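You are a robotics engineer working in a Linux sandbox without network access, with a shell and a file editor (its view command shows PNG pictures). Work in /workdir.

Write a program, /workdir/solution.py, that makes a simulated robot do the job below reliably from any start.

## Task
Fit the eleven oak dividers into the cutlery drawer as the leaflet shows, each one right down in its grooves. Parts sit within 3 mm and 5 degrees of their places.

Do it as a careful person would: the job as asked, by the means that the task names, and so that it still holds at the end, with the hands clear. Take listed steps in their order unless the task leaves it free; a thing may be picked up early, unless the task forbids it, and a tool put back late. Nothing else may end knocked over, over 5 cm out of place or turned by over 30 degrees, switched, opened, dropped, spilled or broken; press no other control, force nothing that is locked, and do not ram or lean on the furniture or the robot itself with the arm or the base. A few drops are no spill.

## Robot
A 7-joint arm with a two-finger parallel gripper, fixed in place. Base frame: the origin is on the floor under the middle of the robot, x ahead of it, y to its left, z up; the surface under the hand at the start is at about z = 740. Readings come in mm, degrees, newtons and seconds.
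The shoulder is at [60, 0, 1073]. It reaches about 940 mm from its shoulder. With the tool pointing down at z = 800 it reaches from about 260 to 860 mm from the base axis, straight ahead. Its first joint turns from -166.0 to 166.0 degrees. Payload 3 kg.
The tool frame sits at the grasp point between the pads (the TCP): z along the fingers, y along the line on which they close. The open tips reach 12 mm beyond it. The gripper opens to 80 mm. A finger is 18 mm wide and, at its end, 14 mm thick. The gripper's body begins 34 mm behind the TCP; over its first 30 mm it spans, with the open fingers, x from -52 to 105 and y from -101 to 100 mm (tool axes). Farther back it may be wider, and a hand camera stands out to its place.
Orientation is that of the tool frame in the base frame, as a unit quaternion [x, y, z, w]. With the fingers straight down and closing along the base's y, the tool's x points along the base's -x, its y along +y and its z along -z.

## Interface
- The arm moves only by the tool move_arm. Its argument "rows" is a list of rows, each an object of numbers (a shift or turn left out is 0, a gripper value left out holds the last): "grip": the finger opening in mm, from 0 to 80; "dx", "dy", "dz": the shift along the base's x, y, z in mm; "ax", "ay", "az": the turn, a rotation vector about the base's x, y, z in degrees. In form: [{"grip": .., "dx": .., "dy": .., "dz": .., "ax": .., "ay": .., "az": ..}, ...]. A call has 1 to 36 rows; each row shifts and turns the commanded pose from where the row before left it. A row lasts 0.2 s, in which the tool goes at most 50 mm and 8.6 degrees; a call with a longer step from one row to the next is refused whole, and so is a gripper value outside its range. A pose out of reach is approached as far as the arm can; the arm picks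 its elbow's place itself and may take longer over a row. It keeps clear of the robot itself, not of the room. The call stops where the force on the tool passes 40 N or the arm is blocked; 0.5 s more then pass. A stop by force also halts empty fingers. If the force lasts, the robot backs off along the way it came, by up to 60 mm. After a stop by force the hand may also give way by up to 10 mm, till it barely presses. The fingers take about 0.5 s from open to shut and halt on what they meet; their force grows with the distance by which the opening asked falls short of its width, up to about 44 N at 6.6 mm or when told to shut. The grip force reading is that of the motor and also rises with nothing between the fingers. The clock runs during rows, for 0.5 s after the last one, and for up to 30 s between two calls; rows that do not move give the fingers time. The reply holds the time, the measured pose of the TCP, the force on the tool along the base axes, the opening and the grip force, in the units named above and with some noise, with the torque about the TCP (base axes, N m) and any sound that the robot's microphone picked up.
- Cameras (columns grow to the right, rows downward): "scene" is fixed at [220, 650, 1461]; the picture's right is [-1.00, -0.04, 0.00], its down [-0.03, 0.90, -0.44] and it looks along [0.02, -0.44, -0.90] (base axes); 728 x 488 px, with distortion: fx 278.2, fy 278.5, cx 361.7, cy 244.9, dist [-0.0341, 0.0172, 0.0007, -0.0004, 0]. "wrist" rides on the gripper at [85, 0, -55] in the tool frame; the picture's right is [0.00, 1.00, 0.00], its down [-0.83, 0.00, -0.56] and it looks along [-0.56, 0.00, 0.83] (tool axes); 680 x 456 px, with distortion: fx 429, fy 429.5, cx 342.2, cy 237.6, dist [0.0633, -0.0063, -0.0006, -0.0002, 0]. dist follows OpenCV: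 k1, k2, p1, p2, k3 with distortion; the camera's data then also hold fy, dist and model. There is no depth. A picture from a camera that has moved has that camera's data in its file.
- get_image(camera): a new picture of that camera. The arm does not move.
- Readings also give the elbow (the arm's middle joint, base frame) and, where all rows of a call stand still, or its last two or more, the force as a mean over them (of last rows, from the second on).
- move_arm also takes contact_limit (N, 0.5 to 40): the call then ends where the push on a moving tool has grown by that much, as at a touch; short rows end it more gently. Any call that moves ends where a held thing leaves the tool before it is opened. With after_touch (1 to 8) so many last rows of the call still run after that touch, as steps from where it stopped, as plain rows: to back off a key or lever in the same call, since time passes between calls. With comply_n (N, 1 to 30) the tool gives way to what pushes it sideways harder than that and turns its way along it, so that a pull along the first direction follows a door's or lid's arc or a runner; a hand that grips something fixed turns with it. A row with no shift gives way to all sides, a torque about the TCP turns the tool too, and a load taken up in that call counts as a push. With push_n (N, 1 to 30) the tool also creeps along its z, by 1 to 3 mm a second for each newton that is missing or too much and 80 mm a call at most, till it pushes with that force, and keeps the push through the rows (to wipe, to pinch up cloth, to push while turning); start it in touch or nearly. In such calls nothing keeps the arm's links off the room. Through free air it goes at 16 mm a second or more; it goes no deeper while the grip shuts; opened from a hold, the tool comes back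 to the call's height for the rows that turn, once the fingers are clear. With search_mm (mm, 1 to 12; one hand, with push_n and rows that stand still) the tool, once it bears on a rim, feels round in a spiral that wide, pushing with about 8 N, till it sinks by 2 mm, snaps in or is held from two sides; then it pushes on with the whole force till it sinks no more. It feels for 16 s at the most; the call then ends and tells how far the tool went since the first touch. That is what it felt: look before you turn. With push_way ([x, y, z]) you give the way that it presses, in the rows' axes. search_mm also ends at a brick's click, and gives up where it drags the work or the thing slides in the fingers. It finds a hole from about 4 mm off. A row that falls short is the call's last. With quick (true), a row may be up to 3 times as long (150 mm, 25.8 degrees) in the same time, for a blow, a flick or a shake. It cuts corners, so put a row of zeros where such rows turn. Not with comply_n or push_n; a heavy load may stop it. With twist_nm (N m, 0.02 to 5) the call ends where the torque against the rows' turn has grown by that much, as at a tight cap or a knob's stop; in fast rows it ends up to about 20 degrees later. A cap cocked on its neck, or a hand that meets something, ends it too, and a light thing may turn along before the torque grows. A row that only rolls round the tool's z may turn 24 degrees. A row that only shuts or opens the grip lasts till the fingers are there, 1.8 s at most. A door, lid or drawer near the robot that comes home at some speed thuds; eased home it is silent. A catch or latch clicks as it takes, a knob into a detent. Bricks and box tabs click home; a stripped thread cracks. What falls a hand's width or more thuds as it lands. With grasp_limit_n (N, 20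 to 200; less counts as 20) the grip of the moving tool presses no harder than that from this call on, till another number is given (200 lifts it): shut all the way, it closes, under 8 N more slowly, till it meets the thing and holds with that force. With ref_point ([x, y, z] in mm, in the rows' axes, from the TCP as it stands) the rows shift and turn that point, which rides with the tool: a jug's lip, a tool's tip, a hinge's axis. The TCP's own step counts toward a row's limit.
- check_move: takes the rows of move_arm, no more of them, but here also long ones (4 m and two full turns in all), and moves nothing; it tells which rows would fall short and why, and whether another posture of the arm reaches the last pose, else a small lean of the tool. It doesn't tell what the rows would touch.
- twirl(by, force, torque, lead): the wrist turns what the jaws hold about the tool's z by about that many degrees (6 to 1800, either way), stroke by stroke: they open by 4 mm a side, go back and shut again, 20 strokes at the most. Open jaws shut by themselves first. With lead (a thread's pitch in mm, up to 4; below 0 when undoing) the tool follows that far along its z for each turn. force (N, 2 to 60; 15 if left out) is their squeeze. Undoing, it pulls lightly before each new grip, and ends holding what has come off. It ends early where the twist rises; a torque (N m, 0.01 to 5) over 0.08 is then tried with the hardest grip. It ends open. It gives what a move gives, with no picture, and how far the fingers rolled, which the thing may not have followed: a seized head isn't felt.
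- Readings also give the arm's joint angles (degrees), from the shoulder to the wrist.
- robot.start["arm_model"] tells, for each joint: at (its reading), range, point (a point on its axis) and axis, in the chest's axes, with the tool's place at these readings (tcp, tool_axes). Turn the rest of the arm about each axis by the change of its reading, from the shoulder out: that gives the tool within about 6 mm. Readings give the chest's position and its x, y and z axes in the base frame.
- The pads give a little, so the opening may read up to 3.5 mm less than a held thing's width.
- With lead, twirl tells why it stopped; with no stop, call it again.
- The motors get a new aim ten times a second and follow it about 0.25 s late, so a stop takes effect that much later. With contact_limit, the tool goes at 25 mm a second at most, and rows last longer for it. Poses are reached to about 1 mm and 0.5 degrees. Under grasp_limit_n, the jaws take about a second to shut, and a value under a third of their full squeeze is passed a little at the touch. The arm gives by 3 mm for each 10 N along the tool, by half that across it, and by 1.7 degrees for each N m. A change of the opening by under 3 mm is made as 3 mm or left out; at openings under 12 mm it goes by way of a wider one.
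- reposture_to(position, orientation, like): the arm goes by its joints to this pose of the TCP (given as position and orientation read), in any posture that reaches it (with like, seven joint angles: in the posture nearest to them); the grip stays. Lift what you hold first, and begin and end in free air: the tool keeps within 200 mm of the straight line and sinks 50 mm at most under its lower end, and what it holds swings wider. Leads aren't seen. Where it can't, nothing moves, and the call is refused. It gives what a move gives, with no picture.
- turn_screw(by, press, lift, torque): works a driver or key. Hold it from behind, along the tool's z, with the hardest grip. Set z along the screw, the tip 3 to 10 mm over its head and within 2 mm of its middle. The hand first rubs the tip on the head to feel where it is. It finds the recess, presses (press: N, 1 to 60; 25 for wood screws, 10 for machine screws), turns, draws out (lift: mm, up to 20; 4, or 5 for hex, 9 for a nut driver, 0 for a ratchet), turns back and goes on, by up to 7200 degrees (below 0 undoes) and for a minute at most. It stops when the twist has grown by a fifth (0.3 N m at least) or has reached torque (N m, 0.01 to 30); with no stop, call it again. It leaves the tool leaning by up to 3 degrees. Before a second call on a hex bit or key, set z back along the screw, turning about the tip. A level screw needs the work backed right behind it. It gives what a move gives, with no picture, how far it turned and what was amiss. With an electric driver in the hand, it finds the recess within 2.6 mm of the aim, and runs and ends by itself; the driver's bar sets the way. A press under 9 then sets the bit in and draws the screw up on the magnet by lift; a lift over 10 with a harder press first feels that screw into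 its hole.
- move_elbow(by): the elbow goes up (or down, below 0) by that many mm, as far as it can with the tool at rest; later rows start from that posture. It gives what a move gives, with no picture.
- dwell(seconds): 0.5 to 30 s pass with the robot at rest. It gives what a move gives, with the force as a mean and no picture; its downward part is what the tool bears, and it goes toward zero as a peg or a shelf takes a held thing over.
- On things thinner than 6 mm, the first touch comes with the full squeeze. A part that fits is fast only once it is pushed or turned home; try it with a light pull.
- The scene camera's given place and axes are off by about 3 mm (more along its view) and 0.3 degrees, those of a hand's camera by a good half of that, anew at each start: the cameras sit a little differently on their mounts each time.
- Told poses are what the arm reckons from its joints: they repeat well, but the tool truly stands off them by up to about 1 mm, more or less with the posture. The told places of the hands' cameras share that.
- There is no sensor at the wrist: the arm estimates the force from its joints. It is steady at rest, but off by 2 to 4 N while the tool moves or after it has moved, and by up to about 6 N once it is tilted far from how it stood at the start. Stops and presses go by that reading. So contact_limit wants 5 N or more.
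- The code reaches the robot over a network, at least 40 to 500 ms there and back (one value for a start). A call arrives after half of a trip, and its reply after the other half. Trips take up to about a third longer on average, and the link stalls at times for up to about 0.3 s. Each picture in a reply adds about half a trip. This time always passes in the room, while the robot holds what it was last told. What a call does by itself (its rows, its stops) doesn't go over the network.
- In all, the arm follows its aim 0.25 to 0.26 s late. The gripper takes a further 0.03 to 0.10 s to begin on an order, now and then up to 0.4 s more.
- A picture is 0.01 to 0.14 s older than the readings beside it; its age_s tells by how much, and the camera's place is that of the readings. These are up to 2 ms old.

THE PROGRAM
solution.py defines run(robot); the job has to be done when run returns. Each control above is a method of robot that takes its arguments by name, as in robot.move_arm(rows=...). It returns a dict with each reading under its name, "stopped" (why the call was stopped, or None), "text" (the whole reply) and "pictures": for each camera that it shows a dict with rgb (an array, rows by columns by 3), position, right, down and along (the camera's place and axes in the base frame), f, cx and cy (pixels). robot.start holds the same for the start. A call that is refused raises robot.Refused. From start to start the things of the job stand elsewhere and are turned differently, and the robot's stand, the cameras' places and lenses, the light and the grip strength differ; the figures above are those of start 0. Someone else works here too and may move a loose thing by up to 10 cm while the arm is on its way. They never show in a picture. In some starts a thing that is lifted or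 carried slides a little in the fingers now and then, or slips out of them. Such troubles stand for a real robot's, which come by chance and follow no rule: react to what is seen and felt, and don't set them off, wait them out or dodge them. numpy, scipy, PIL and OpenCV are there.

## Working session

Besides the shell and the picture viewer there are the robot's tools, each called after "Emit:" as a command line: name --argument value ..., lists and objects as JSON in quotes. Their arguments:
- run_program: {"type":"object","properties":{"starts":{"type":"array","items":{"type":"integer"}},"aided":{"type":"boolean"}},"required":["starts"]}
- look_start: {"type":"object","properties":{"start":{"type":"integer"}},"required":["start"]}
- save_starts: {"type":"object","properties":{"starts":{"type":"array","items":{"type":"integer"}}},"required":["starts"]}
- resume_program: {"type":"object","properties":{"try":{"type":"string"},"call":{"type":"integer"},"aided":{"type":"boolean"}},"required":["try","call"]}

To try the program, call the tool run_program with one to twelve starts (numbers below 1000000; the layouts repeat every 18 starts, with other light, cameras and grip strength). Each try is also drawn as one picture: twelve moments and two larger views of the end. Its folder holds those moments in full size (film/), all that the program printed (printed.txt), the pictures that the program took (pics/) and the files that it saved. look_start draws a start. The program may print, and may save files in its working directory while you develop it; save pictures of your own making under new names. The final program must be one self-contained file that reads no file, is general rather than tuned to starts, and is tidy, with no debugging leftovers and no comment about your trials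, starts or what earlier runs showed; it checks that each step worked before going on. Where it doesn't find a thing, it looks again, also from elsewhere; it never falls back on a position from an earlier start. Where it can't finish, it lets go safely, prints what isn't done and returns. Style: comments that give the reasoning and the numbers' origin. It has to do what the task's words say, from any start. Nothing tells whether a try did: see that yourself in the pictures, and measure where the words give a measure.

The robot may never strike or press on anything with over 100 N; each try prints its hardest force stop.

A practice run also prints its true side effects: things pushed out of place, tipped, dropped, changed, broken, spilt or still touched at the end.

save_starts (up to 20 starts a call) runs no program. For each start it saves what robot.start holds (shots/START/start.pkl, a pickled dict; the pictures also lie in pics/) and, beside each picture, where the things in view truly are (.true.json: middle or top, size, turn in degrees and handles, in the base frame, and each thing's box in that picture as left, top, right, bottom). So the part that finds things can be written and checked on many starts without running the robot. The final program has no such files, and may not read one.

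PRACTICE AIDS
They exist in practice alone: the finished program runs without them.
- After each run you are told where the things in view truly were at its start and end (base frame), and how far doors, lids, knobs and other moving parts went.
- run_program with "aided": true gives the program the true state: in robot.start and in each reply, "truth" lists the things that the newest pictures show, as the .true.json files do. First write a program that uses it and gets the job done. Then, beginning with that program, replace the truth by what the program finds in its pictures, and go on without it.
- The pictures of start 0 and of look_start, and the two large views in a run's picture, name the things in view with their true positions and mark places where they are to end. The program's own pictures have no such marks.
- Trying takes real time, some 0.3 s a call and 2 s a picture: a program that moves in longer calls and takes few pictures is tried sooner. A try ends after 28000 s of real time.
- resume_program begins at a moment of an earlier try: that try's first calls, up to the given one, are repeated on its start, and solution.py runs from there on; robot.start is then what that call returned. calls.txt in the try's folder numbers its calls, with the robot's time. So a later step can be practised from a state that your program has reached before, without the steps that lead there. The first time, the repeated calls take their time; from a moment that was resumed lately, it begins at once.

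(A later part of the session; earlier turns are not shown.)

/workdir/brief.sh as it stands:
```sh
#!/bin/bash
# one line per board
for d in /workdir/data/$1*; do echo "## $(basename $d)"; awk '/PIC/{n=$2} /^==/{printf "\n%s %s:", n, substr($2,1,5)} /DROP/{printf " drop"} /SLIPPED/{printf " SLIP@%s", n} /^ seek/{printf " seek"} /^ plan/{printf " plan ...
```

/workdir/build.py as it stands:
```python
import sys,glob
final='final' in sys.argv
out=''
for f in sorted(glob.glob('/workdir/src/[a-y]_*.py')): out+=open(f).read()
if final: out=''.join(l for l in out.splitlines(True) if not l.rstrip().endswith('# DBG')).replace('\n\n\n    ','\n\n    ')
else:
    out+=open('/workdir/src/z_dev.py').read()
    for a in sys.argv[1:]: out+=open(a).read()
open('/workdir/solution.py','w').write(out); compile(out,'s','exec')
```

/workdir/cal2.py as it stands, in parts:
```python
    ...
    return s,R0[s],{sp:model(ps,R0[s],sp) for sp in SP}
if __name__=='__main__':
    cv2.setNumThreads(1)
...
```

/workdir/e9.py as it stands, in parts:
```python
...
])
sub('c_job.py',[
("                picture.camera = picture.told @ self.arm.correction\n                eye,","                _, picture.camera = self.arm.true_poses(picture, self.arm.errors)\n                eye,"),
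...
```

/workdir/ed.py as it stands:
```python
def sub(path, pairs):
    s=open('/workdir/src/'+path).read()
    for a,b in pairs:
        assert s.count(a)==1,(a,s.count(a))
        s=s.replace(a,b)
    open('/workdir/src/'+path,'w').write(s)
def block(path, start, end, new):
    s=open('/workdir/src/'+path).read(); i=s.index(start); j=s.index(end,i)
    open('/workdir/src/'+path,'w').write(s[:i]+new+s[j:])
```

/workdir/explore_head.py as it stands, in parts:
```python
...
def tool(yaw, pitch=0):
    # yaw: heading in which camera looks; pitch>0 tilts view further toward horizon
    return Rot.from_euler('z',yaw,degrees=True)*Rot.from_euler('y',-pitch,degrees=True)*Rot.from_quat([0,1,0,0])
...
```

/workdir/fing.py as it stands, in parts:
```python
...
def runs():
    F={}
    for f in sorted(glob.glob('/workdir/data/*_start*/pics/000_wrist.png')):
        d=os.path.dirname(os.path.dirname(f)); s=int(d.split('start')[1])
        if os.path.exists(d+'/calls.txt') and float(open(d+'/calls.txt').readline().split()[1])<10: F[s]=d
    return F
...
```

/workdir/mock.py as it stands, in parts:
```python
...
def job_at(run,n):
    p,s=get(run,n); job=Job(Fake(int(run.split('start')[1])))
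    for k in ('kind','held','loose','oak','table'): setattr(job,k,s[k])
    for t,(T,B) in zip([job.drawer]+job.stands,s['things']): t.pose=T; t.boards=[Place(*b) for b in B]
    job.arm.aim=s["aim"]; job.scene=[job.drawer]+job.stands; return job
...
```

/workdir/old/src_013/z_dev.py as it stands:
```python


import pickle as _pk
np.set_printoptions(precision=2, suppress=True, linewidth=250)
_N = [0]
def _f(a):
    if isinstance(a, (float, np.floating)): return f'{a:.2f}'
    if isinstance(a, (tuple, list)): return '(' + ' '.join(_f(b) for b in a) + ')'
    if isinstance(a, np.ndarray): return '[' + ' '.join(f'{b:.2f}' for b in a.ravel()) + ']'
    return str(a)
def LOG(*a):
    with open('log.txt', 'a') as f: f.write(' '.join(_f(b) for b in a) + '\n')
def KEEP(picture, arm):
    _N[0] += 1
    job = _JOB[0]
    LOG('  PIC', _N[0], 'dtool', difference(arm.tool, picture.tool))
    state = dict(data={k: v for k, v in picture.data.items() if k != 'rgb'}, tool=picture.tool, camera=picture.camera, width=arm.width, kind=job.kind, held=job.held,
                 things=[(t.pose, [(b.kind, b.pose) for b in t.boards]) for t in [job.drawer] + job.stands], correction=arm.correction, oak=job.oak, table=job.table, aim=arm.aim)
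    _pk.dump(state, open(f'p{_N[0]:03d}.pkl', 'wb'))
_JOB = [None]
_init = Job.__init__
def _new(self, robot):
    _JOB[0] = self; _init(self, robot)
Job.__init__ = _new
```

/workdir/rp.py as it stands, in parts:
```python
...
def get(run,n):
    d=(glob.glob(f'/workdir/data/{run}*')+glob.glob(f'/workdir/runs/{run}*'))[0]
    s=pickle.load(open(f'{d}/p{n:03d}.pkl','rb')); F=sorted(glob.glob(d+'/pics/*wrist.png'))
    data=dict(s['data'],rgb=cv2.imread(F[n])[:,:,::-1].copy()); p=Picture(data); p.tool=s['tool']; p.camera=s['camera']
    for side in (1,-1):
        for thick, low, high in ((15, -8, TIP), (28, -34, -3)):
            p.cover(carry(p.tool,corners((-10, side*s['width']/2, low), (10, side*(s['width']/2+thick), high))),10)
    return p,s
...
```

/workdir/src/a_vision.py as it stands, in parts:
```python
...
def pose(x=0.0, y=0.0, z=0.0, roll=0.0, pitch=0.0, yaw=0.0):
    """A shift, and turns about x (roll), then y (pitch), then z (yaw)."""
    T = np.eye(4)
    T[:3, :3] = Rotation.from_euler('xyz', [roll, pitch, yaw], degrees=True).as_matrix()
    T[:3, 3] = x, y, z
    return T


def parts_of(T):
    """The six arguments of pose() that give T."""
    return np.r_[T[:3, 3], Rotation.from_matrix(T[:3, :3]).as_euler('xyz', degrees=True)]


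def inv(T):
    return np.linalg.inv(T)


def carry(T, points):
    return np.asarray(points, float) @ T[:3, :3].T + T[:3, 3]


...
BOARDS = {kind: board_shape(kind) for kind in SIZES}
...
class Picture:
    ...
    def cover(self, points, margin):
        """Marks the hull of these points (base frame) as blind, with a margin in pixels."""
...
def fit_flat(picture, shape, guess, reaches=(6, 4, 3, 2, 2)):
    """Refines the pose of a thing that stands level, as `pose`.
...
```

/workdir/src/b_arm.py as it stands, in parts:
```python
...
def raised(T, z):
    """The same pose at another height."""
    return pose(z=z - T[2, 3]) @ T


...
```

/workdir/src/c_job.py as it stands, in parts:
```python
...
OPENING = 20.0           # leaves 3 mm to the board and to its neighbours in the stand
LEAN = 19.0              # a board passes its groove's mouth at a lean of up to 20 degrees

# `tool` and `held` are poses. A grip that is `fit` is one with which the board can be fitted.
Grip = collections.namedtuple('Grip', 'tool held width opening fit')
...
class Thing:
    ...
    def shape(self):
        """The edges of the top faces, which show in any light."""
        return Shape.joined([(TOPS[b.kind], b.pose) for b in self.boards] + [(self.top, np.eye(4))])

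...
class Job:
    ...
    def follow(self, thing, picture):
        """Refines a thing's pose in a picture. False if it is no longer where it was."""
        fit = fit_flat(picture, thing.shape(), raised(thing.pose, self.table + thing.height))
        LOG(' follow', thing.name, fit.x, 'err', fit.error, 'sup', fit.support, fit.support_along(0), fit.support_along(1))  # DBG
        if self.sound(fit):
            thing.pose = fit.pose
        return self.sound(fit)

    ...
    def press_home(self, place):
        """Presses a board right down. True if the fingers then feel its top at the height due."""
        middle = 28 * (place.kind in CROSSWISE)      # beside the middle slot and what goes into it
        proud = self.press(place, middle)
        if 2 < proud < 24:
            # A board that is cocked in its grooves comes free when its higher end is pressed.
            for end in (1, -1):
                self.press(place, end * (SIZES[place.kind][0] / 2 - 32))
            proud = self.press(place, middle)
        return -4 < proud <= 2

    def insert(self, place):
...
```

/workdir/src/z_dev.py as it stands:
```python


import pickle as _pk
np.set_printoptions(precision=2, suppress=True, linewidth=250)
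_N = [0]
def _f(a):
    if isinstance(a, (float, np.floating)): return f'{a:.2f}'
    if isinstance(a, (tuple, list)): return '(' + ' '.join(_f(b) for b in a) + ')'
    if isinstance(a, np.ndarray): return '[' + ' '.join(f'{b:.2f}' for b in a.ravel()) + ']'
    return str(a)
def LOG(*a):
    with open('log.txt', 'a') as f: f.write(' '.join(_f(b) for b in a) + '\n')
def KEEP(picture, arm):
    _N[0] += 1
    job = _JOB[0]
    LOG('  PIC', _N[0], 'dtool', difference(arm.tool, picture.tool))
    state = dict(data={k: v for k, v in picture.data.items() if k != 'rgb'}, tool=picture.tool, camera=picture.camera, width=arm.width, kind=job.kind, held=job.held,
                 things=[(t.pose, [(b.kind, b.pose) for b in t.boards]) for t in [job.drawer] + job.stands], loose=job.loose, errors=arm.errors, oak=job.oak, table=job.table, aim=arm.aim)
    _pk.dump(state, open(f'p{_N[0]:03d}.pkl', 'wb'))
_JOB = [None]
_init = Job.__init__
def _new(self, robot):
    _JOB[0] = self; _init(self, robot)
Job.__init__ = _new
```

```bash
cd /workdir && cat > fol.py <<'EOF'
from mock import *
from multiprocessing import Pool
import os
def cases():
    for f in sorted(glob.glob('data/0[23]*/log.txt')):
        run=f.split('/')[1]; n=None
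        if float(open(f.replace('log.txt','calls.txt')).readline().split()[1])>10: continue
        for l in open(f):
            if l.startswith('  PIC'): n=int(l.split()[1]); fresh=True
            elif l.startswith(' follow') and fresh:
                yield run,n,('drawer' if 'drawer' in l else 'cross' if 'cross' in l else 'length'); fresh=False
            else: fresh=False
def one(c):
    run,n,name=c
    try: job=job_at(run,n); p,s=get(run,n)
    except Exception as e: return None
    if job.kind: p.cover(carry(p.tool@job.held,BOARDS[job.kind].points),12)
    t=next(t for t in [job.drawer]+job.stands if name in t.name); sh=t.shape(); g=raised(t.pose,job.table+t.height)
    t0=time.time(); a=fit_flat(p,sh,g); out=[]
    for dx,dy in itertools.product((0,-3,3),repeat=2):
        f=fit_flat(p,sh,g@pose(dx,dy),(4,3,2,2)); out.append((f.hits.sum(),f.support,f.x+(dx,dy,0,0)))
    b=max(out,key=lambda o:o[0])
    return c,a.hits.sum(),a.support,a.x,b,time.time()-t0
if __name__=='__main__':
    cv2.setNumThreads(1); C=list(cases()); print(len(C))
    with Pool(2) as P: R=[r for r in P.map(one,C) if r]
    print(len(R),np.mean([r[-1] for r in R]))
    for r in R:
        if np.abs(r[4][2]-r[3]).max()>0.5: print(r[0],r[1],round(r[2],2),r[3],'|',r[4][0],round(r[4][1],2),r[4][2])
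EOF
time OMP_NUM_THREADS=1 python fol.py
```

```text
541
387 0.16381754431613657
('020_start10', 22, 'length') 365 0.66 [ 0.79 -0.66 -0.81 -0.14] | 436 0.79 [-0.15 -1.49  0.78 -0.09]
('023_start6', 8, 'cross') 300 0.68 [-0.84  0.17  0.32 -0.2 ] | 304 0.68 [-0.13 -0.08 -0.61  0.01]
('034_start120', 20, 'drawer') 316 0.67 [-2.25  0.84 -0.22  0.11] | 437 0.92 [-1.54  3.36  1.1  -0.05]
('034_start120', 44, 'drawer') 329 0.7 [-1.74  1.4   0.28  0.02] | 448 0.94 [-1.21  3.25  1.25 -0.09]
('034_start120', 62, 'drawer') 322 0.69 [-1.86  0.55  0.06  0.04] | 435 0.91 [-1.17  2.93  1.33 -0.1 ]
('034_start120', 80, 'drawer') 325 0.7 [-1.35  0.88  0.56 -0.01] | 419 0.9 [-0.76  2.9   1.63 -0.16]
('034_start120', 82, 'drawer') 337 0.71 [-1.83  1.32  0.63  0.05] | 440 0.92 [-1.17  3.25  1.61 -0.11]
('034_start120', 84, 'drawer') 288 0.67 [-0.22  1.38  0.99 -0.02] | 373 0.86 [ 0.07  2.82  1.76 -0.13]
('034_start120', 102, 'drawer') 330 0.7 [-1.83  0.61  0.14  0.02] | 443 0.93 [-1.24  2.72  1.24 -0.1 ]
('034_start120', 116, 'drawer') 322 0.69 [-1.92  0.44 -0.14  0.06] | 434 0.91 [-1.18  3.01  1.22 -0.08]
('034_start120', 130, 'drawer') 319 0.68 [-1.85  0.7  -0.36  0.03] | 443 0.93 [-1.19  3.07  0.85 -0.11]
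('034_start120', 132, 'drawer') 327 0.7 [-1.3   0.58 -0.08  0.04] | 441 0.92 [-0.63  2.6   0.94 -0.12]
('034_start120', 134, 'drawer') 277 0.64 [-1.74  0.64  0.09  0.07] | 374 0.86 [-1.22  3.3   1.48 -0.11]
('034_start120', 152, 'drawer') 321 0.69 [-1.37  0.27  0.36 -0.01] | 428 0.9 [-0.65  2.74  1.65 -0.14]
('035_start120', 16, 'drawer') 199 0.61 [-0.74  0.25 -1.97  0.01] | 285 0.87 [-1.68 -3.01  0.11  0.05]
('035_start120', 19, 'drawer') 216 0.64 [-0.14 -0.84 -1.38 -0.02] | 300 0.88 [-0.85 -3.26  0.2   0.01]
real	0m50.160s
user	1m18.706s
sys	0m4.909s
```

```bash
cd /workdir && cat > e10.py <<'EOF'
from ed import *
sub('c_job.py',[
("""        fit = fit_flat(picture, thing.shape(), raised(thing.pose, self.table + thing.height))
""","""        shape, guess = thing.shape(), raised(thing.pose, self.table + thing.height)
        # From 3 mm off, a fit can settle on neighbouring edges, so it is begun from all round.
        fit = max((fit_flat(picture, shape, guess @ pose(x, y)) for x in (0, -3, 3) for y in (0, -3, 3)),
                  key=lambda fit: fit.hits.sum())
"""),
("LOG(' follow', thing.name, fit.x,","LOG(' follow', thing.name, parts_of(inv(guess) @ fit.pose)[[0, 1, 2, 5]],"),
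("        if 2 < proud < 24:","        if FLUSH < proud < 24:"),
("        return -4 < proud <= 2\n","        return -4 < proud <= FLUSH\n"),
("LEAN = 19.0              # a board passes its groove's mouth at a lean of up to 20 degrees\n",
 "LEAN = 19.0              # a board passes its groove's mouth at a lean of up to 20 degrees\nFLUSH = 2.5              # a top may feel this much too high: arm and camera add up to 2 mm of error\n"),
])
EOF
python e10.py && python build.py && sed -i 's/(4,3,2,2)); out/(6,4,3,2,2)); out/' fol.py && OMP_NUM_THREADS=1 python fol.py
```

```text
541
387 0.23059852055492944
('034_start120', 20, 'drawer') 316 0.67 [-2.25  0.84 -0.22  0.11] | 436 0.92 [-1.54  3.36  1.1  -0.04]
('034_start120', 44, 'drawer') 329 0.7 [-1.74  1.4   0.28  0.02] | 448 0.94 [-1.21  3.25  1.25 -0.09]
('034_start120', 62, 'drawer') 322 0.69 [-1.86  0.55  0.06  0.04] | 435 0.91 [-1.17  2.93  1.33 -0.1 ]
('034_start120', 80, 'drawer') 325 0.7 [-1.35  0.88  0.56 -0.01] | 419 0.9 [-0.76  2.9   1.63 -0.16]
('034_start120', 82, 'drawer') 337 0.71 [-1.83  1.32  0.63  0.05] | 439 0.92 [-1.17  3.25  1.61 -0.11]
('034_start120', 84, 'drawer') 288 0.67 [-0.22  1.38  0.99 -0.02] | 368 0.84 [ 0.08  2.82  1.76 -0.13]
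('034_start120', 102, 'drawer') 330 0.7 [-1.83  0.61  0.14  0.02] | 442 0.93 [-1.23  2.73  1.24 -0.1 ]
('034_start120', 116, 'drawer') 322 0.69 [-1.92  0.44 -0.14  0.06] | 434 0.91 [-1.18  3.01  1.22 -0.08]
('034_start120', 130, 'drawer') 319 0.68 [-1.85  0.7  -0.36  0.03] | 442 0.93 [-1.19  3.07  0.85 -0.11]
('034_start120', 132, 'drawer') 327 0.7 [-1.3   0.58 -0.08  0.04] | 440 0.92 [-0.63  2.6   0.94 -0.12]
('034_start120', 134, 'drawer') 277 0.64 [-1.74  0.64  0.09  0.07] | 375 0.86 [-1.22  3.3   1.48 -0.11]
('034_start120', 152, 'drawer') 321 0.69 [-1.37  0.27  0.36 -0.01] | 428 0.9 [-0.65  2.74  1.65 -0.14]
('035_start120', 16, 'drawer') 199 0.61 [-0.74  0.25 -1.97  0.01] | 285 0.87 [-1.68 -3.01  0.11  0.05]
('035_start120', 19, 'drawer') 216 0.64 [-0.14 -0.84 -1.38 -0.02] | 300 0.88 [-0.85 -3.26  0.2   0.01]
```

Emit:
run_program --starts '[129,130,131,132,133,134,135,136,137,138,139,140]'

```text
start 129: the program ran to its end; ended at 704 s after 379 calls; force stops 0; side effects: none; picture: runs/036_start129/film.png
truly, at the start (base frame, mm): drawer carcass middle [474.0, 261.0, 792.0], turned -38.0 degrees; end liner middle [217.0, 598.0, 771.0], turned 64.0 degrees; end liner middle [307.0, 555.0, 771.0], turned 64.0 degrees; grooved divider middle [247.0, 584.0, 771.0], turned 64.0 degrees; three-slot divider middle [188.0, 612.0, 771.0], turned 64.0 degrees; three-slot divider middle [277.0, 569.0, 771.0], turned 64.0 degrees; two-slot divider middle [792.0, 143.0, 771.0], turned 30.0 degrees; two-slot divider middle [825.0, 86.0, 771.0], turned 30.0 degrees; two-slot divider middle [858.0, 29.0, 771.0], turned 30.0 degrees; plain divider middle [808.0, 114.0, 771.0], turned 30.0 degrees; plain divider middle [841.0, 57.0, 771.0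], turned 30.0 degrees; plain divider middle [875.0, 0.0, 771.0], turned 30.0 degrees
truly, at the end (base frame, mm): drawer carcass middle [474.0, 262.0, 792.0], turned -38.0 degrees; end liner middle [648.0, 124.0, 777.0], turned 52.0 degrees; end liner middle [328.0, 377.0, 777.0], turned -128.0 degrees; grooved divider middle [515.0, 229.0, 777.0], turned 52.0 degrees; three-slot divider middle [603.0, 160.0, 777.0], turned 52.0 degrees; three-slot divider middle [560.0, 194.0, 777.0], turned 52.0 degrees; two-slot divider middle [581.0, 177.0, 777.0], turned 142.0 degrees; two-slot divider middle [547.0, 133.0, 777.0], turned 142.0 degrees; two-slot divider middle [616.0, 221.0, 777.0], turned 142.0 degrees; plain divider middle [422.0, 303.0, 777.0], turned 142.0 degrees; plain divider middle [387.0, 259.0, 777.0], turned 142.0 degrees; plain divider middle [456.0, 346.0, 777.0], turned 142.0 degrees

start 130: the program ran to its end; ended at 811 s after 374 calls; force stops 0; side effects: none; picture: runs/036_start130/film.png
truly, at the start (base frame, mm): drawer carcass middle [359.0, 361.0, 792.0], turned -46.0 degrees; end liner middle [61.0, 671.0, 771.0], turned 34.0 degrees; end liner middle [116.0, 588.0, 771.0], turned 34.0 degrees; grooved divider middle [79.0, 643.0, 771.0], turned 34.0 degrees; three-slot divider middle [43.0, 698.0, 771.0], turned 34.0 degrees; three-slot divider middle [98.0, 616.0, 771.0], turned 34.0 degrees; two-slot divider middle [587.0, 168.0, 771.0], turned 38.0 degrees; two-slot divider middle [628.0, 116.0, 771.0], turned 38.0 degrees; two-slot divider middle [668.0, 64.0, 771.0], turned 38.0 degrees; plain divider middle [607.0, 142.0, 771.0], turned 38.0 degrees; plain divider middle [648.0, 90.0, 771.0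], turned 38.0 degrees; plain divider middle [689.0, 38.0, 771.0], turned 38.0 degrees; slotted stand middle [638.0, 103.0, 749.0], turned -52.0 degrees
truly, at the end (base frame, mm): drawer carcass middle [358.0, 362.0, 792.0], turned -46.0 degrees; end liner middle [513.0, 203.0, 777.0], turned 44.0 degrees; end liner middle [229.0, 494.0, 777.0], turned -136.0 degrees; grooved divider middle [395.0, 324.0, 777.0], turned 44.0 degrees; three-slot divider middle [473.0, 244.0, 777.0], turned 44.0 degrees; three-slot divider middle [434.0, 284.0, 777.0], turned 44.0 degrees; two-slot divider middle [454.0, 264.0, 777.0], turned 134.0 degrees; two-slot divider middle [414.0, 224.0, 777.0], turned 134.0 degrees; two-slot divider middle [494.0, 303.0, 777.0], turned 134.0 degrees; plain divider middle [311.0, 409.0, 777.0], turned 134.0 degrees; plain divider middle [271.0, 370.0, 777.0], turned 134.0 degrees; plain divider middle [352.0, 448.0, 777.0], turned 134.0 degrees; leaflet middle [555.0, 610.0, 873.0], turned -38.0 degrees; slotted stand middle [79.0, 643.0, 749.0], turned -56.0 degrees

start 131: the program ran to its end; ended at 747 s after 392 calls; force stops 0; side effects: none; picture: runs/036_start131/film.png
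truly, at the start (base frame, mm): drawer carcass middle [516.0, 443.0, 792.0], turned -46.0 degrees; end liner middle [189.0, 733.0, 771.0], turned 64.0 degrees; end liner middle [278.0, 690.0, 771.0], turned 64.0 degrees; grooved divider middle [218.0, 719.0, 771.0], turned 64.0 degrees; three-slot divider middle [159.0, 747.0, 771.0], turned 64.0 degrees; three-slot divider middle [248.0, 704.0, 771.0], turned 64.0 degrees; two-slot divider middle [695.0, 210.0, 771.0], turned 50.0 degrees; two-slot divider middle [745.0, 167.0, 771.0], turned 50.0 degrees; two-slot divider middle [795.0, 124.0, 771.0], turned 50.0 degrees; plain divider middle [720.0, 189.0, 771.0], turned 50.0 degrees; plain divider middle [770.0, 146.0, 771.0], turned 50.0 degrees; plain divider middle [821.0, 103.0, 771.0], turned 50.0 degrees
truly, at the end (base frame, mm): drawer carcass middle [516.0, 444.0, 792.0], turned -46.0 degrees; end liner middle [669.0, 282.0, 777.0], turned 44.0 degrees; end liner middle [388.0, 578.0, 777.0], turned -136.0 degrees; grooved divider middle [552.0, 405.0, 777.0], turned 44.0 degrees; three-slot divider middle [629.0, 324.0, 777.0], turned 43.0 degrees; three-slot divider middle [591.0, 364.0, 777.0], turned 44.0 degrees; two-slot divider middle [610.0, 344.0, 777.0], turned 133.0 degrees; two-slot divider middle [569.0, 305.0, 777.0], turned 133.0 degrees; two-slot divider middle [651.0, 382.0, 777.0], turned 134.0 degrees; plain divider middle [470.0, 492.0, 777.0], turned 134.0 degrees; plain divider middle [429.0, 453.0, 777.0], turned 134.0 degrees; plain divider middle [511.0, 530.0, 777.0], turned 134.0 degrees; slotted stand middle [758.0, 156.0, 749.0], turned -40.0 degrees

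start 132: the program ran to its end; ended at 785 s after 398 calls; force stops 0; side effects: none; picture: runs/036_start132/film.png
truly, at the start (base frame, mm): drawer carcass middle [447.0, 289.0, 792.0], turned -45.0 degrees; end liner middle [178.0, 589.0, 771.0], turned 50.0 degrees; end liner middle [253.0, 524.0, 771.0], turned 50.0 degrees; grooved divider middle [203.0, 567.0, 771.0], turned 50.0 degrees; three-slot divider middle [153.0, 610.0, 771.0], turned 50.0 degrees; three-slot divider middle [228.0, 546.0, 771.0], turned 50.0 degrees; two-slot divider middle [707.0, 108.0, 771.0], turned 67.0 degrees; two-slot divider middle [767.0, 82.0, 771.0], turned 67.0 degrees; two-slot divider middle [828.0, 56.0, 771.0], turned 67.0 degrees; plain divider middle [737.0, 95.0, 771.0], turned 67.0 degrees; plain divider middle [798.0, 69.0, 771.0], turned 67.0 degrees; plain divider middle [859.0, 43.0, 771.0], turned 67.0 degrees; slotted stand middle [783.0, 75.0, 749.0], turned -23.0 degrees
truly, at the end (base frame, mm): drawer carcass middle [447.0, 290.0, 792.0], turned -45.0 degrees; end liner middle [604.0, 133.0, 777.0], turned 45.0 degrees; end liner middle [315.0, 421.0, 777.0], turned -135.0 degrees; grooved divider middle [484.0, 253.0, 777.0], turned 45.0 degrees; three-slot divider middle [564.0, 173.0, 777.0], turned 45.0 degrees; three-slot divider middle [524.0, 213.0, 777.0], turned 45.0 degrees; two-slot divider middle [544.0, 193.0, 777.0], turned 135.0 degrees; two-slot divider middle [504.0, 153.0, 777.0], turned 135.0 degrees; two-slot divider middle [583.0, 232.0, 777.0], turned 135.0 degrees; plain divider middle [400.0, 336.0, 777.0], turned 135.0 degrees; plain divider middle [360.0, 297.0, 777.0], turned 135.0 degrees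; plain divider middle [438.0, 377.0, 777.0], turned 135.0 degrees

start 133: the program ran to its end; ended at 728 s after 376 calls; force stops 0; side effects: none; picture: runs/036_start133/film.png
truly, at the start (base frame, mm): drawer carcass middle [400.0, 419.0, 792.0], turned -38.0 degrees; end liner middle [123.0, 733.0, 771.0], turned 31.0 degrees; end liner middle [174.0, 648.0, 771.0], turned 31.0 degrees; grooved divider middle [140.0, 705.0, 771.0], turned 31.0 degrees; three-slot divider middle [107.0, 762.0, 771.0], turned 31.0 degrees; three-slot divider middle [157.0, 677.0, 771.0], turned 31.0 degrees; two-slot divider middle [601.0, 157.0, 771.0], turned 66.0 degrees; two-slot divider middle [662.0, 131.0, 771.0], turned 66.0 degrees; two-slot divider middle [722.0, 104.0, 771.0], turned 66.0 degrees; plain divider middle [632.0, 144.0, 771.0], turned 66.0 degrees; plain divider middle [692.0, 117.0, 771.0], turned 66.0 degrees; plain divider middle [752.0, 91.0, 771.0], turned 66.0 degrees; slotted stand middle [677.0, 124.0, 749.0], turned -24.0 degrees
truly, at the end (base frame, mm): drawer carcass middle [399.0, 420.0, 792.0], turned -38.0 degrees; end liner middle [574.0, 282.0, 777.0], turned 52.0 degrees; end liner middle [254.0, 535.0, 777.0], turned -128.0 degrees; grooved divider middle [440.0, 387.0, 777.0], turned 52.0 degrees; three-slot divider middle [529.0, 317.0, 777.0], turned 52.0 degrees; three-slot divider middle [485.0, 352.0, 777.0], turned 52.0 degrees; two-slot divider middle [507.0, 334.0, 777.0], turned 142.0 degrees; two-slot divider middle [472.0, 291.0, 777.0], turned 142.0 degrees; two-slot divider middle [542.0, 379.0, 777.0], turned 142.0 degrees; plain divider middle [347.0, 461.0, 777.0], turned 142.0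 degrees; plain divider middle [313.0, 417.0, 777.0], turned 142.0 degrees; plain divider middle [382.0, 504.0, 777.0], turned 142.0 degrees

start 134: the program ran to its end; ended at 935 s after 442 calls; force stops 0; side effects: none; picture: runs/036_start134/film.png
truly, at the start (base frame, mm): drawer carcass middle [392.0, 411.0, 792.0], turned -46.0 degrees; end liner middle [81.0, 702.0, 771.0], turned 59.0 degrees; end liner middle [166.0, 651.0, 771.0], turned 59.0 degrees; grooved divider middle [109.0, 685.0, 771.0], turned 59.0 degrees; three-slot divider middle [53.0, 719.0, 771.0], turned 59.0 degrees; three-slot divider middle [138.0, 668.0, 771.0], turned 59.0 degrees; two-slot divider middle [656.0, 252.0, 771.0], turned 49.0 degrees; two-slot divider middle [705.0, 208.0, 771.0], turned 49.0 degrees; two-slot divider middle [755.0, 164.0, 771.0], turned 49.0 degrees; plain divider middle [681.0, 230.0, 771.0], turned 49.0 degrees; plain divider middle [730.0, 186.0, 771.0], turned 49.0 degrees; plain divider middle [780.0, 143.0, 771.0], turned 49.0 degrees; slotted stand middle [109.0, 685.0, 749.0], turned -31.0 degrees
truly, at the end (base frame, mm): drawer carcass middle [391.0, 412.0, 792.0], turned -46.0 degrees; end liner middle [547.0, 254.0, 777.0], turned 44.0 degrees; end liner middle [262.0, 545.0, 777.0], turned -136.0 degrees; grooved divider middle [428.0, 375.0, 777.0], turned 44.0 degrees; three-slot divider middle [507.0, 294.0, 777.0], turned 44.0 degrees; three-slot divider middle [468.0, 335.0, 777.0], turned 44.0 degrees; two-slot divider middle [487.0, 314.0, 777.0], turned 134.0 degrees; two-slot divider middle [447.0, 275.0, 777.0], turned 134.0 degrees; two-slot divider middle [527.0, 353.0, 777.0], turned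 134.0 degrees; plain divider middle [344.0, 460.0, 777.0], turned 134.0 degrees; plain divider middle [304.0, 421.0, 777.0], turned 134.0 degrees; plain divider middle [385.0, 499.0, 777.0], turned 134.0 degrees

start 135: the program ran to its end; ended at 724 s after 381 calls; force stops 1, the hardest at 40 N; side effects: none; picture: runs/036_start135/film.png
truly, at the start (base frame, mm): drawer carcass middle [448.0, 265.0, 792.0], turned -48.0 degrees; end liner middle [210.0, 607.0, 771.0], turned 33.0 degrees; end liner middle [265.0, 524.0, 771.0], turned 33.0 degrees; grooved divider middle [229.0, 579.0, 771.0], turned 33.0 degrees; three-slot divider middle [192.0, 634.0, 771.0], turned 33.0 degrees; three-slot divider middle [247.0, 552.0, 771.0], turned 33.0 degrees; two-slot divider middle [759.0, 163.0, 771.0], turned 54.0 degrees; two-slot divider middle [813.0, 124.0, 771.0], turned 54.0 degrees; two-slot divider middle [866.0, 85.0, 771.0], turned 54.0 degrees; plain divider middle [786.0, 143.0, 771.0], turned 54.0 degrees; plain divider middle [839.0, 105.0, 771.0], turned 54.0 degrees; plain divider middle [893.0, 66.0, 771.0], turned 54.0 degrees; slotted stand middle [229.0, 579.0, 749.0], turned -57.0 degrees
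truly, at the end (base frame, mm): drawer carcass middle [447.0, 266.0, 792.0], turned -48.0 degrees; end liner middle [595.0, 101.0, 777.0], turned 42.0 degrees; end liner middle [324.0, 405.0, 777.0], turned -138.0 degrees; grooved divider middle [482.0, 227.0, 777.0], turned 42.0 degrees; three-slot divider middle [557.0, 143.0, 777.0], turned 42.0 degrees; three-slot divider middle [520.0, 185.0, 777.0], turned 42.0 degrees; two-slot divider middle [538.0, 164.0, 777.0], turned 132.0 degrees; two-slot divider middle [497.0, 127.0, 777.0], turned 132.0 degrees; two-slot divider middle [581.0, 201.0, 777.0], turned 132.0 degrees; plain divider middle [403.0, 316.0, 777.0], turned 132.0 degrees; plain divider middle [361.0, 279.0, 777.0], turned 132.0 degrees; plain divider middle [445.0, 353.0, 777.0], turned 132.0 degrees

start 136: the program ran to its end; ended at 727 s after 379 calls; force stops 0; side effects: none; picture: runs/036_start136/film.png
truly, at the start (base frame, mm): drawer carcass middle [466.0, 474.0, 792.0], turned 142.0 degrees; end liner middle [231.0, 798.0, 771.0], turned 41.0 degrees; end liner middle [296.0, 723.0, 771.0], turned 41.0 degrees; grooved divider middle [253.0, 773.0, 771.0], turned 41.0 degrees; three-slot divider middle [210.0, 823.0, 771.0], turned 41.0 degrees; three-slot divider middle [274.0, 748.0, 771.0], turned 41.0 degrees; two-slot divider middle [632.0, 199.0, 771.0], turned 38.0 degrees; two-slot divider middle [672.0, 146.0, 771.0], turned 38.0 degrees; two-slot divider middle [713.0, 94.0, 771.0], turned 38.0 degrees; plain divider middle [652.0, 173.0, 771.0], turned 38.0 degrees; plain divider middle [693.0, 120.0, 771.0], turned 38.0 degrees; plain divider middle [733.0, 68.0, 771.0], turned 38.0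 degrees; slotted stand middle [682.0, 133.0, 749.0], turned -52.0 degrees
truly, at the end (base frame, mm): drawer carcass middle [467.0, 473.0, 792.0], turned 142.0 degrees; end liner middle [292.0, 609.0, 777.0], turned -128.0 degrees; end liner middle [613.0, 358.0, 777.0], turned 52.0 degrees; grooved divider middle [426.0, 504.0, 777.0], turned 52.0 degrees; three-slot divider middle [337.0, 574.0, 777.0], turned 52.0 degrees; three-slot divider middle [381.0, 540.0, 777.0], turned 52.0 degrees; two-slot divider middle [359.0, 557.0, 777.0], turned 142.0 degrees; two-slot divider middle [394.0, 601.0, 777.0], turned 142.0 degrees; two-slot divider middle [324.0, 513.0, 777.0], turned 142.0 degrees; plain divider middle [520.0, 432.0, 777.0], turned 142.0 degrees; plain divider middle [554.0, 476.0, 777.0], turned 142.0 degrees; plain divider middle [485.0, 387.0, 777.0], turned 142.0 degrees

start 137: the program ran to its end; ended at 851 s after 420 calls; force stops 0; side effects: none; picture: runs/036_start137/film.png
truly, at the start (base frame, mm): drawer carcass middle [291.0, 440.0, 792.0], turned -37.0 degrees; end liner middle [67.0, 812.0, 771.0], turned 43.0 degrees; end liner middle [134.0, 739.0, 771.0], turned 43.0 degrees; grooved divider middle [89.0, 787.0, 771.0], turned 43.0 degrees; three-slot divider middle [44.0, 836.0, 771.0], turned 43.0 degrees; three-slot divider middle [112.0, 763.0, 771.0], turned 43.0 degrees; two-slot divider middle [659.0, 342.0, 771.0], turned 9.0 degrees; two-slot divider middle [669.0, 277.0, 771.0], turned 9.0 degrees; two-slot divider middle [680.0, 212.0, 771.0], turned 9.0 degrees; plain divider middle [664.0, 310.0, 771.0], turned 9.0 degrees; plain divider middle [675.0, 244.0, 771.0], turned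 9.0 degrees; plain divider middle [685.0, 179.0, 771.0], turned 9.0 degrees; slotted stand middle [672.0, 261.0, 749.0], turned -81.0 degrees; leaflet middle [534.0, 695.0, 873.0], turned -26.0 degrees
truly, at the end (base frame, mm): drawer carcass middle [290.0, 442.0, 792.0], turned -37.0 degrees; end liner middle [466.0, 307.0, 777.0], turned 53.0 degrees; end liner middle [142.0, 554.0, 777.0], turned -127.0 degrees; grooved divider middle [331.0, 410.0, 777.0], turned 53.0 degrees; three-slot divider middle [421.0, 342.0, 777.0], turned 53.0 degrees; three-slot divider middle [376.0, 376.0, 777.0], turned 53.0 degrees; two-slot divider middle [399.0, 359.0, 777.0], turned 143.0 degrees; two-slot divider middle [364.0, 314.0, 777.0], turned 143.0 degrees; two-slot divider middle [433.0, 403.0, 777.0], turned 143.0 degrees; plain divider middle [236.0, 482.0, 777.0], turned 143.0 degrees; plain divider middle [202.0, 437.0, 777.0], turned 143.0 degrees; plain divider middle [271.0, 526.0, 777.0], turned 143.0 degrees

start 138: the program ran to its end; ended at 899 s after 391 calls; force stops 1, the hardest at 40 N; side effects: none; picture: runs/036_start138/film.png
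truly, at the start (base frame, mm): drawer carcass middle [475.0, 416.0, 792.0], turned -47.0 degrees; end liner middle [184.0, 738.0, 771.0], turned 44.0 degrees; end liner middle [253.0, 667.0, 771.0], turned 44.0 degrees; grooved divider middle [207.0, 714.0, 771.0], turned 44.0 degrees; three-slot divider middle [161.0, 762.0, 771.0], turned 44.0 degrees; three-slot divider middle [230.0, 690.0, 771.0], turned 44.0 degrees; two-slot divider middle [646.0, 107.0, 771.0], turned 61.0 degrees; two-slot divider middle [704.0, 75.0, 771.0], turned 61.0 degrees; two-slot divider middle [762.0, 43.0, 771.0], turned 61.0 degrees; plain divider middle [675.0, 91.0, 771.0], turned 61.0 degrees; plain divider middle [733.0, 59.0, 771.0], turned 61.0 degrees; plain divider middle [791.0, 27.0, 771.0], turned 61.0 degrees; slotted stand middle [718.0, 67.0, 749.0], turned -29.0 degrees
truly, at the end (base frame, mm): drawer carcass middle [474.0, 416.0, 792.0], turned -47.0 degrees; end liner middle [625.0, 253.0, 777.0], turned 43.0 degrees; end liner middle [348.0, 552.0, 777.0], turned -137.0 degrees; grooved divider middle [510.0, 378.0, 777.0], turned 43.0 degrees; three-slot divider middle [586.0, 295.0, 777.0], turned 43.0 degrees; three-slot divider middle [548.0, 336.0, 777.0], turned 43.0 degrees; two-slot divider middle [568.0, 316.0, 777.0], turned 133.0 degrees; two-slot divider middle [526.0, 278.0, 777.0], turned 133.0 degrees; two-slot divider middle [608.0, 354.0, 777.0], turned 133.0 degrees; plain divider middle [429.0, 465.0, 777.0], turned 133.0 degrees; plain divider middle [388.0, 427.0, 777.0], turned 133.0 degrees; plain divider middle [470.0, 504.0, 777.0], turned 133.0 degrees

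start 139: the program ran to its end; ended at 706 s after 372 calls; force stops 0; side effects: none; picture: runs/036_start139/film.png
truly, at the start (base frame, mm): drawer carcass middle [414.0, 472.0, 792.0], turned -45.0 degrees; end liner middle [81.0, 769.0, 771.0], turned 30.0 degrees; end liner middle [130.0, 683.0, 771.0], turned 30.0 degrees; grooved divider middle [97.0, 740.0, 771.0], turned 30.0 degrees; three-slot divider middle [64.0, 797.0, 771.0], turned 30.0 degrees; three-slot divider middle [114.0, 711.0, 771.0], turned 30.0 degrees; two-slot divider middle [656.0, 263.0, 771.0], turned 24.0 degrees; two-slot divider middle [683.0, 203.0, 771.0], turned 24.0 degrees; two-slot divider middle [710.0, 143.0, 771.0], turned 24.0 degrees; plain divider middle [670.0, 233.0, 771.0], turned 24.0 degrees; plain divider middle [697.0, 173.0, 771.0], turned 24.0 degrees; plain divider middle [724.0, 113.0, 771.0], turned 24.0 degrees; leaflet middle [678.0, 643.0, 873.0], turned -34.0 degrees; slotted stand middle [690.0, 188.0, 749.0], turned -66.0 degrees
truly, at the end (base frame, mm): drawer carcass middle [414.0, 472.0, 792.0], turned -45.0 degrees; end liner middle [570.0, 314.0, 777.0], turned 45.0 degrees; end liner middle [284.0, 604.0, 777.0], turned -135.0 degrees; grooved divider middle [451.0, 435.0, 777.0], turned 45.0 degrees; three-slot divider middle [530.0, 355.0, 777.0], turned 45.0 degrees; three-slot divider middle [490.0, 395.0, 777.0], turned 45.0 degrees; two-slot divider middle [510.0, 375.0, 777.0], turned 135.0 degrees; two-slot divider middle [470.0, 336.0, 777.0], turned 135.0 degrees; two-slot divider middle [550.0, 414.0, 777.0], turned 135.0 degrees; plain divider middle [367.0, 520.0, 777.0], turned 135.0 degrees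; plain divider middle [327.0, 480.0, 777.0], turned 135.0 degrees; plain divider middle [407.0, 559.0, 777.0], turned 135.0 degrees

start 140: the program ran to its end; ended at 725 s after 375 calls; force stops 1, the hardest at 40 N; side effects: none; picture: runs/036_start140/film.png
truly, at the start (base frame, mm): drawer carcass middle [392.0, 319.0, 792.0], turned 140.0 degrees; end liner middle [82.0, 629.0, 771.0], turned 14.0 degrees; end liner middle [107.0, 533.0, 771.0], turned 14.0 degrees; grooved divider middle [90.0, 597.0, 771.0], turned 14.0 degrees; three-slot divider middle [74.0, 661.0, 771.0], turned 14.0 degrees; three-slot divider middle [98.0, 565.0, 771.0], turned 14.0 degrees; two-slot divider middle [728.0, 213.0, 771.0], turned 35.0 degrees; two-slot divider middle [767.0, 159.0, 771.0], turned 35.0 degrees; two-slot divider middle [805.0, 105.0, 771.0], turned 35.0 degrees; plain divider middle [748.0, 186.0, 771.0], turned 35.0 degrees; plain divider middle [786.0, 132.0, 771.0], turned 35.0 degrees; plain divider middle [824.0, 78.0, 771.0], turned 35.0 degrees; leaflet middle [665.0, 634.0, 873.0], turned -37.0 degrees
truly, at the end (base frame, mm): drawer carcass middle [393.0, 318.0, 792.0], turned 140.0 degrees; end liner middle [223.0, 461.0, 777.0], turned -130.0 degrees; end liner middle [534.0, 198.0, 777.0], turned 50.0 degrees; grooved divider middle [353.0, 351.0, 777.0], turned 50.0 degrees; three-slot divider middle [267.0, 425.0, 777.0], turned 50.0 degrees; three-slot divider middle [310.0, 389.0, 777.0], turned 50.0 degrees; two-slot divider middle [288.0, 406.0, 777.0], turned 140.0 degrees; two-slot divider middle [325.0, 449.0, 777.0], turned 140.0 degrees; two-slot divider middle [252.0, 364.0, 777.0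], turned 140.0 degrees; plain divider middle [444.0, 275.0, 777.0], turned 140.0 degrees; plain divider middle [480.0, 317.0, 777.0], turned 140.0 degrees; plain divider middle [408.0, 232.0, 777.0], turned 140.0 degrees; slotted stand middle [90.0, 597.0, 749.0], turned -75.0 degrees
```

```bash
cd /workdir && cp -r runs/036_* data/ && ./brief.sh 036 | sed 's/ FIND FIND FIND//; s/ p-\?[01]\.[0-9]//g' ; for s in 135 138 140; do echo "#### $s"; grep -n "stopped" data/036_start$s/log.txt | grep -v "changed by as much" | cut -c1-420; done
```

```text
## 036_start129
|10 end: room32|15 end:|20 groov:|25 three:|30 three:|35 two-s:|40 two-s:|45 two-s:|50 plain:|55 plain:|60 plain:
## 036_start130
|9 end:|13 end: unw|18 groov:|23 three:|30 three:|35 two-s:|40 two-s:|45 two-s:|50 plain:|55 plain:|60 plain: DOUBT
## 036_start131
|10 end: room7|15 end:|20 groov:|25 three:|30 three:|35 two-s:|40 two-s:|45 two-s: short@48 RETRY@48 short@48|52 plain:|57 plain:|62 plain:
## 036_start132
|10 end: room32|15 end:|20 groov:|25 three:|30 three:|35 two-s:|40 two-s:|45 two-s:|50 plain: SLIP@51 seek plan10F|61 plain:|66 plain:
## 036_start133
|10 end:|14 end:|19 groov:|24 three:|31 three:|36 two-s:|41 two-s:|46 two-s:|51 plain:|56 plain:|61 plain:
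## 036_start134
|10 end: room17|15 end:|20 groov:|25 three:|30 three:|35 two-s: SLIP@36 seek plan10F|46 two-s:|51 two-s:|56 plain: SLIP@57 unw seek plan50S seek plan10F|72 plain:|77 plain:
## 036_start135
|10 end: room12 p-2.3|15 end:|20 groov: STOP@25|25 three:|30 three:|35 two-s:|40 two-s:|45 two-s:|50 plain:|55 plain:|60 plain: unw
## 036_start136
|10 end:|14 end:|19 groov:|24 three:|29 three:|34 two-s: room39|40 two-s:|45 two-s:|50 plain:|55 plain:|60 plain:
## 036_start137
|10 end: room20|15 end:|20 groov:|25 three:|32 three: seek plan10F|50 two-s:|55 two-s:|60 two-s:|65 plain:|70 plain:|75 plain:
## 036_start138
|10 end:|14 end:|19 groov: STOP@24|24 three:|29 three:|34 two-s:|39 two-s:|44 two-s:|49 plain: SLIP@50 seek plan10F|60 plain:|65 plain:
## 036_start139
|10 end:|14 end:|19 groov:|24 three:|29 three:|34 two-s:|39 two-s:|44 two-s:|49 plain:|54 plain:|59 plain:
## 036_start140
|9 end:|13 end:|18 groov: STOP@23|23 three:|28 three:|33 two-s: room16|39 two-s:|44 two-s:|49 plain:|54 plain:|59 plain:
#### 135
189:  mv 12 e [-0.04 0.22 6.19 -0.00 0.00 -0.20] F [2.50 -0.70 0.40] M (0.14 0.11 -0.11) w 0.00 j (52 22 -21 135 19 25 -26) t 237.60 stopped in row 11: the force on the tool passed its limit at 40 N (the readings are from after the stop); the commanded pose is now the measured one
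#### 138
178:  mv 12 e [0.62 0.10 7.32 0.19 -0.17 -0.11] F [-0.20 -0.80 -0.10] M (-0.09 -0.10 0.06) w 0.00 j (32 34 8 112 -8 34 2) t 268.60 stopped in row 9: the force on the tool passed its limit at 40 N (the readings are from after the stop); the commanded pose is now the measured one
451:  mv 5 e [0.06 -0.15 0.11 -0.10 -0.06 0.22] F [0.00 1.20 0.50] M (-0.33 0.02 -0.04) w 0.00 j (12 30 -7 117 6 32 -61) t 629.90 stopped in row 6: the held thing left the tool; the commanded pose is now the measured one
#### 140
176:  mv 12 e [-0.50 -0.37 7.39 -0.00 0.00 -0.01] F [0.10 1.10 0.90] M (-0.14 0.09 -0.02) w 0.00 j (43 12 6 150 -5 17 4) t 226.70 stopped in row 8: the force on the tool passed its limit at 40 N (the readings are from after the stop); the commanded pose is now the measured one
```

```bash
cd /workdir && for f in data/*/log.txt; do awk -v f=$f '/^==/{k=$2" "$3} /passed its limit/{l=substr($0,1,150); getline n; print f, k, l, "=>", substr(n,1,60)}' $f; done | cut -c1-330 | tail -20; sed -n 168,180p data/036_start140/log.txt | cut -c1-200; ls data/036_start140 | head; grep -n "226\.\|225\.\|224\." data/036_start140/calls.txt | cut -c1-300
```

```text
data/021_start14/log.txt two-slot divider   mv 12 e [0.92 -0.14 1.98 0.22 -0.08 -0.15] F [0.30 -0.50 -1.60] M (-0.19 0.08 -0.03) w 0.00 j (67 27 -22 130 23 27 -113) t 1192.90 stopped in row 13 =>   mv 8 e [0.62 -0.34 -14.62 0.21 -0.08 -0.26] F [0.70 2.10 -
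data/021_start14/log.txt two-slot divider   mv 7 e [0.05 0.02 7.12 0.14 -0.00 -0.00] F [0.00 -1.10 -0.60] M (-0.02 0.02 0.04) w 58.90 j (150 -49 -124 133 -73 41 -22) t 1384.20 stopped in row 7 =>   mv 1 e [0.30 0.10 0.10 0.00 0.00 0.00] F [1.20 -1.40 0.20]
data/028_start116/log.txt grooved divider   mv 6 e [-0.70 -0.20 -62.30 0.11 0.04 0.27] F [-0.20 0.70 1.50] M (-0.13 -0.11 0.13) w 0.00 j (73 25 -25 131 23 28 -15) t 379.00 stopped in row 2: th => == three-slot divider
data/036_start135/log.txt grooved divider   mv 12 e [-0.04 0.22 6.19 -0.00 0.00 -0.20] F [2.50 -0.70 0.40] M (0.14 0.11 -0.11) w 0.00 j (52 22 -21 135 19 25 -26) t 237.60 stopped in row 11: th =>  press 28 -0.81 True [2.50 -0.70 0.40]
data/036_start138/log.txt grooved divider   mv 12 e [0.62 0.10 7.32 0.19 -0.17 -0.11] F [-0.20 -0.80 -0.10] M (-0.09 -0.10 0.06) w 0.00 j (32 34 8 112 -8 34 2) t 268.60 stopped in row 9: the f =>  press 28 0.32 True [-0.20 -0.80 -0.10]
data/036_start140/log.txt grooved divider   mv 12 e [-0.50 -0.37 7.39 -0.00 0.00 -0.01] F [0.10 1.10 0.90] M (-0.14 0.09 -0.02) w 0.00 j (43 12 6 150 -5 17 4) t 226.70 stopped in row 8: the fo =>  press 28 0.39 True [0.10 1.10 0.90]
   crease 1.02
   depths [31.85 32.40]
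  grip 20.00 19.60 0.00 F [0.40 1.60 0.50]
  mv 4 e [-0.59 -1.12 -0.55 -0.06 0.08 -0.05] F [-0.50 0.10 -2.40] M (-0.17 -0.01 0.00) w 19.60 j (43 5 7 154 -3 21 3) t 217.30 
  mv 3 e [-0.01 -0.39 -0.51 -0.05 0.05 -0.04] F [-1.10 1.30 -2.40] M (-0.16 -0.02 0.03) w 19.60 j (42 0 8 154 -1 26 1) t 218.70 
  grip 0 0.00 27.30 F [-1.10 1.20 -2.50]
  mv 2 e [-0.60 -0.57 -0.41 -0.00 0.00 0.09] F [-0.60 0.00 0.30] M (-0.16 -0.07 0.09) w 0.00 j (42 2 8 151 0 27 1) t 221.20 
  mv 12 e [-0.50 0.03 0.29 0.05 -0.10 0.09] F [-0.30 0.50 1.80] M (-0.09 0.05 0.14) w 0.00 j (43 12 7 150 -4 18 4) t 224.50 
  mv 12 e [-0.50 -0.37 7.39 -0.00 0.00 -0.01] F [0.10 1.10 0.90] M (-0.14 0.09 -0.02) w 0.00 j (43 12 6 150 -5 17 4) t 226.70 stopped in row 8: the force on the tool passed its limit at 40 N (the read
 press 28 0.39 True [0.10 1.10 0.90]
  mv 6 e [-1.40 0.13 -0.61 -0.00 0.00 0.09] F [-0.10 0.70 -1.70] M (-0.08 0.19 -0.08) w 0.00 j (42 2 9 151 -1 27 1) t 228.80 
== three-slot divider
  mv 17 e [-0.21 -0.18 -0.37 0.03 -0.23 0.01] F [0.60 1.70 -0.20] M (-0.09 0.17 -0.07) w 0.00 j (62 13 32 127 -10 42 86) t 233.10 
calls.txt
film
film.png
log.txt
p001.pkl
p002.pkl
p003.pkl
p004.pkl
p005.pkl
p006.pkl
109:109 224.5 s move_arm
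110:110 226.7 s move_arm
```

```bash
cd /workdir && cat mkresume.py build.py; grep -n PIC data/036_start140/log.txt | sed -n 20,25p
```

```text
"""python mkresume.py 'code' RUN:PIC [RUN:PIC ...] [extra.py]: solution.py that resumes with the state saved at (the nearest of) those pictures; prints the call numbers."""
import sys,glob,pickle,base64,subprocess
code=sys.argv[1]; S=[]
for a in sys.argv[2:]:
    if a.endswith('.py'): continue
    run,n=a.split(':'); n=int(n)
    d=(glob.glob(f'/workdir/data/{run}')+glob.glob(f'/workdir/runs/{run}'))[0]
    s=pickle.load(open(f'{d}/p{n:03d}.pkl','rb')); start=int(d.split('start')[1])%18
    st=pickle.load(open(f'/workdir/shots/{start}/start.pkl','rb')); s['extra']={k:st[k] for k in ('chest position','arm_model')}
    calls=[l.split()[0] for l in open(d+'/calls.txt') if 'get_image' in l]; S.append(s); print(d.split('/')[-1],'call',calls[n-1])
open('/workdir/v/res.py','w').write(f'''

def run(robot):
    import base64
    s=min(_pk.loads(base64.b64decode({base64.b64encode(pickle.dumps(S))!r})),key=lambda s:np.linalg.norm(s['tool'][:3,3]-robot.start['position']))
    for k,v in s['extra'].items(): robot.start.setdefault(k,v)
    job=Job(robot); arm=job.arm; arm.aim=s['aim']; arm.correction=s['correction']; arm.load=arm.width*bool(s['kind'])
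    for k in ('kind','held','loose','oak','table'): setattr(job,k,s[k])
    for t,(T,B) in zip([job.drawer]+job.stands,s['things']): t.pose=T; t.boards=[Place(*b) for b in B]
    job.drawer.boards=PLACES[:len(job.drawer.boards)]; place=(PLACES+[None])[len(job.drawer.boards)]
    try:
'''+''.join('        '+l+'\n' for l in code.split('\n'))+'''    except Trouble as t: print('TROUBLE',t)
''')
subprocess.run(['python','/workdir/build.py','/workdir/v/res.py']+[a for a in sys.argv[2:] if a.endswith('.py')])
import sys,glob
final='final' in sys.argv
out=''
for f in sorted(glob.glob('/workdir/src/[a-y]_*.py')): out+=open(f).read()
if final: out=''.join(l for l in out.splitlines(True) if not l.rstrip().endswith('# DBG')).replace('\n\n\n    ','\n\n    ')
else:
    out+=open('/workdir/src/z_dev.py').read()
    for a in sys.argv[1:]: out+=open(a).read()
open('/workdir/solution.py','w').write(out); compile(out,'s','exec')
139:  PIC 20 dtool [-0.37 -0.08 0.01 -0.07 0.06 0.01]
142:  PIC 21 dtool [-0.11 0.12 0.08 -0.08 0.06 0.01]
160:  PIC 22 dtool [0.15 -0.05 0.05 -0.04 0.10 0.09]
167:  PIC 23 dtool [-0.17 -0.33 -0.14 -0.02 0.10 -0.03]
182:  PIC 24 dtool [-0.14 0.07 -0.26 -0.04 0.07 -0.03]
191:  PIC 25 dtool [0.13 -0.13 -0.02 -0.10 0.07 0.03]
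```

```bash
cd /workdir && sed -i "s/arm.correction=s\['correction'\]/arm.errors=s['errors']/" mkresume.py && python mkresume.py '
arm.grip(20); job.kind=None; arm.move(pose(z=25)@arm.aim,step=8); arm.grip(0)
rng=np.random.default_rng(0)
for name,along,yaw,roll,pitch in (("plain",28,0,0,0),("pitch4",28,0,0,4),("roll4",28,0,4,0),("yaw90",28,90,0,0),("pitch10",28,0,0,10)):
    out=[]
    for i in range(30):
        spot=job.drawer.pose@place.pose@pose(along+rng.normal()*.5,rng.normal()*.5,rng.random())
        turn=min((0,180),key=lambda turn: abs(wrap(yaw_of(spot)+turn-heading_of(arm.aim)-(1 if yaw else 0))))
        tool=spot@pose(yaw=turn+yaw)@pose(roll=roll,pitch=pitch)@pose(z=TIP)@DOWN
        if i==0: arm.swing(pose(z=62)@tool,CRUISE)
        arm.move(pose(z=5)@tool,step=5,contact_limit=12)
        arm.move(pose(z=-7)@tool,step=1,contact_limit=10)
        a="passed" in (arm.reply["stopped"] or ""); h=(inv(job.drawer.pose@place.pose)@arm.tool)[2,3]-TIP
        arm.move(pose(z=12)@tool,step=12)
        b="passed" in (arm.reply["stopped"] or "")
        out.append((a,b,h))
    o=np.array(out,float); print(name,o[:,:2].sum(0),o[:,2].mean(),o[:,2].std())
    arm.move(pose(z=62)@tool,step=12)
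' 036_start140:23 036_start138:24
```

```text
036_start140 call 103
036_start138 call 105
```

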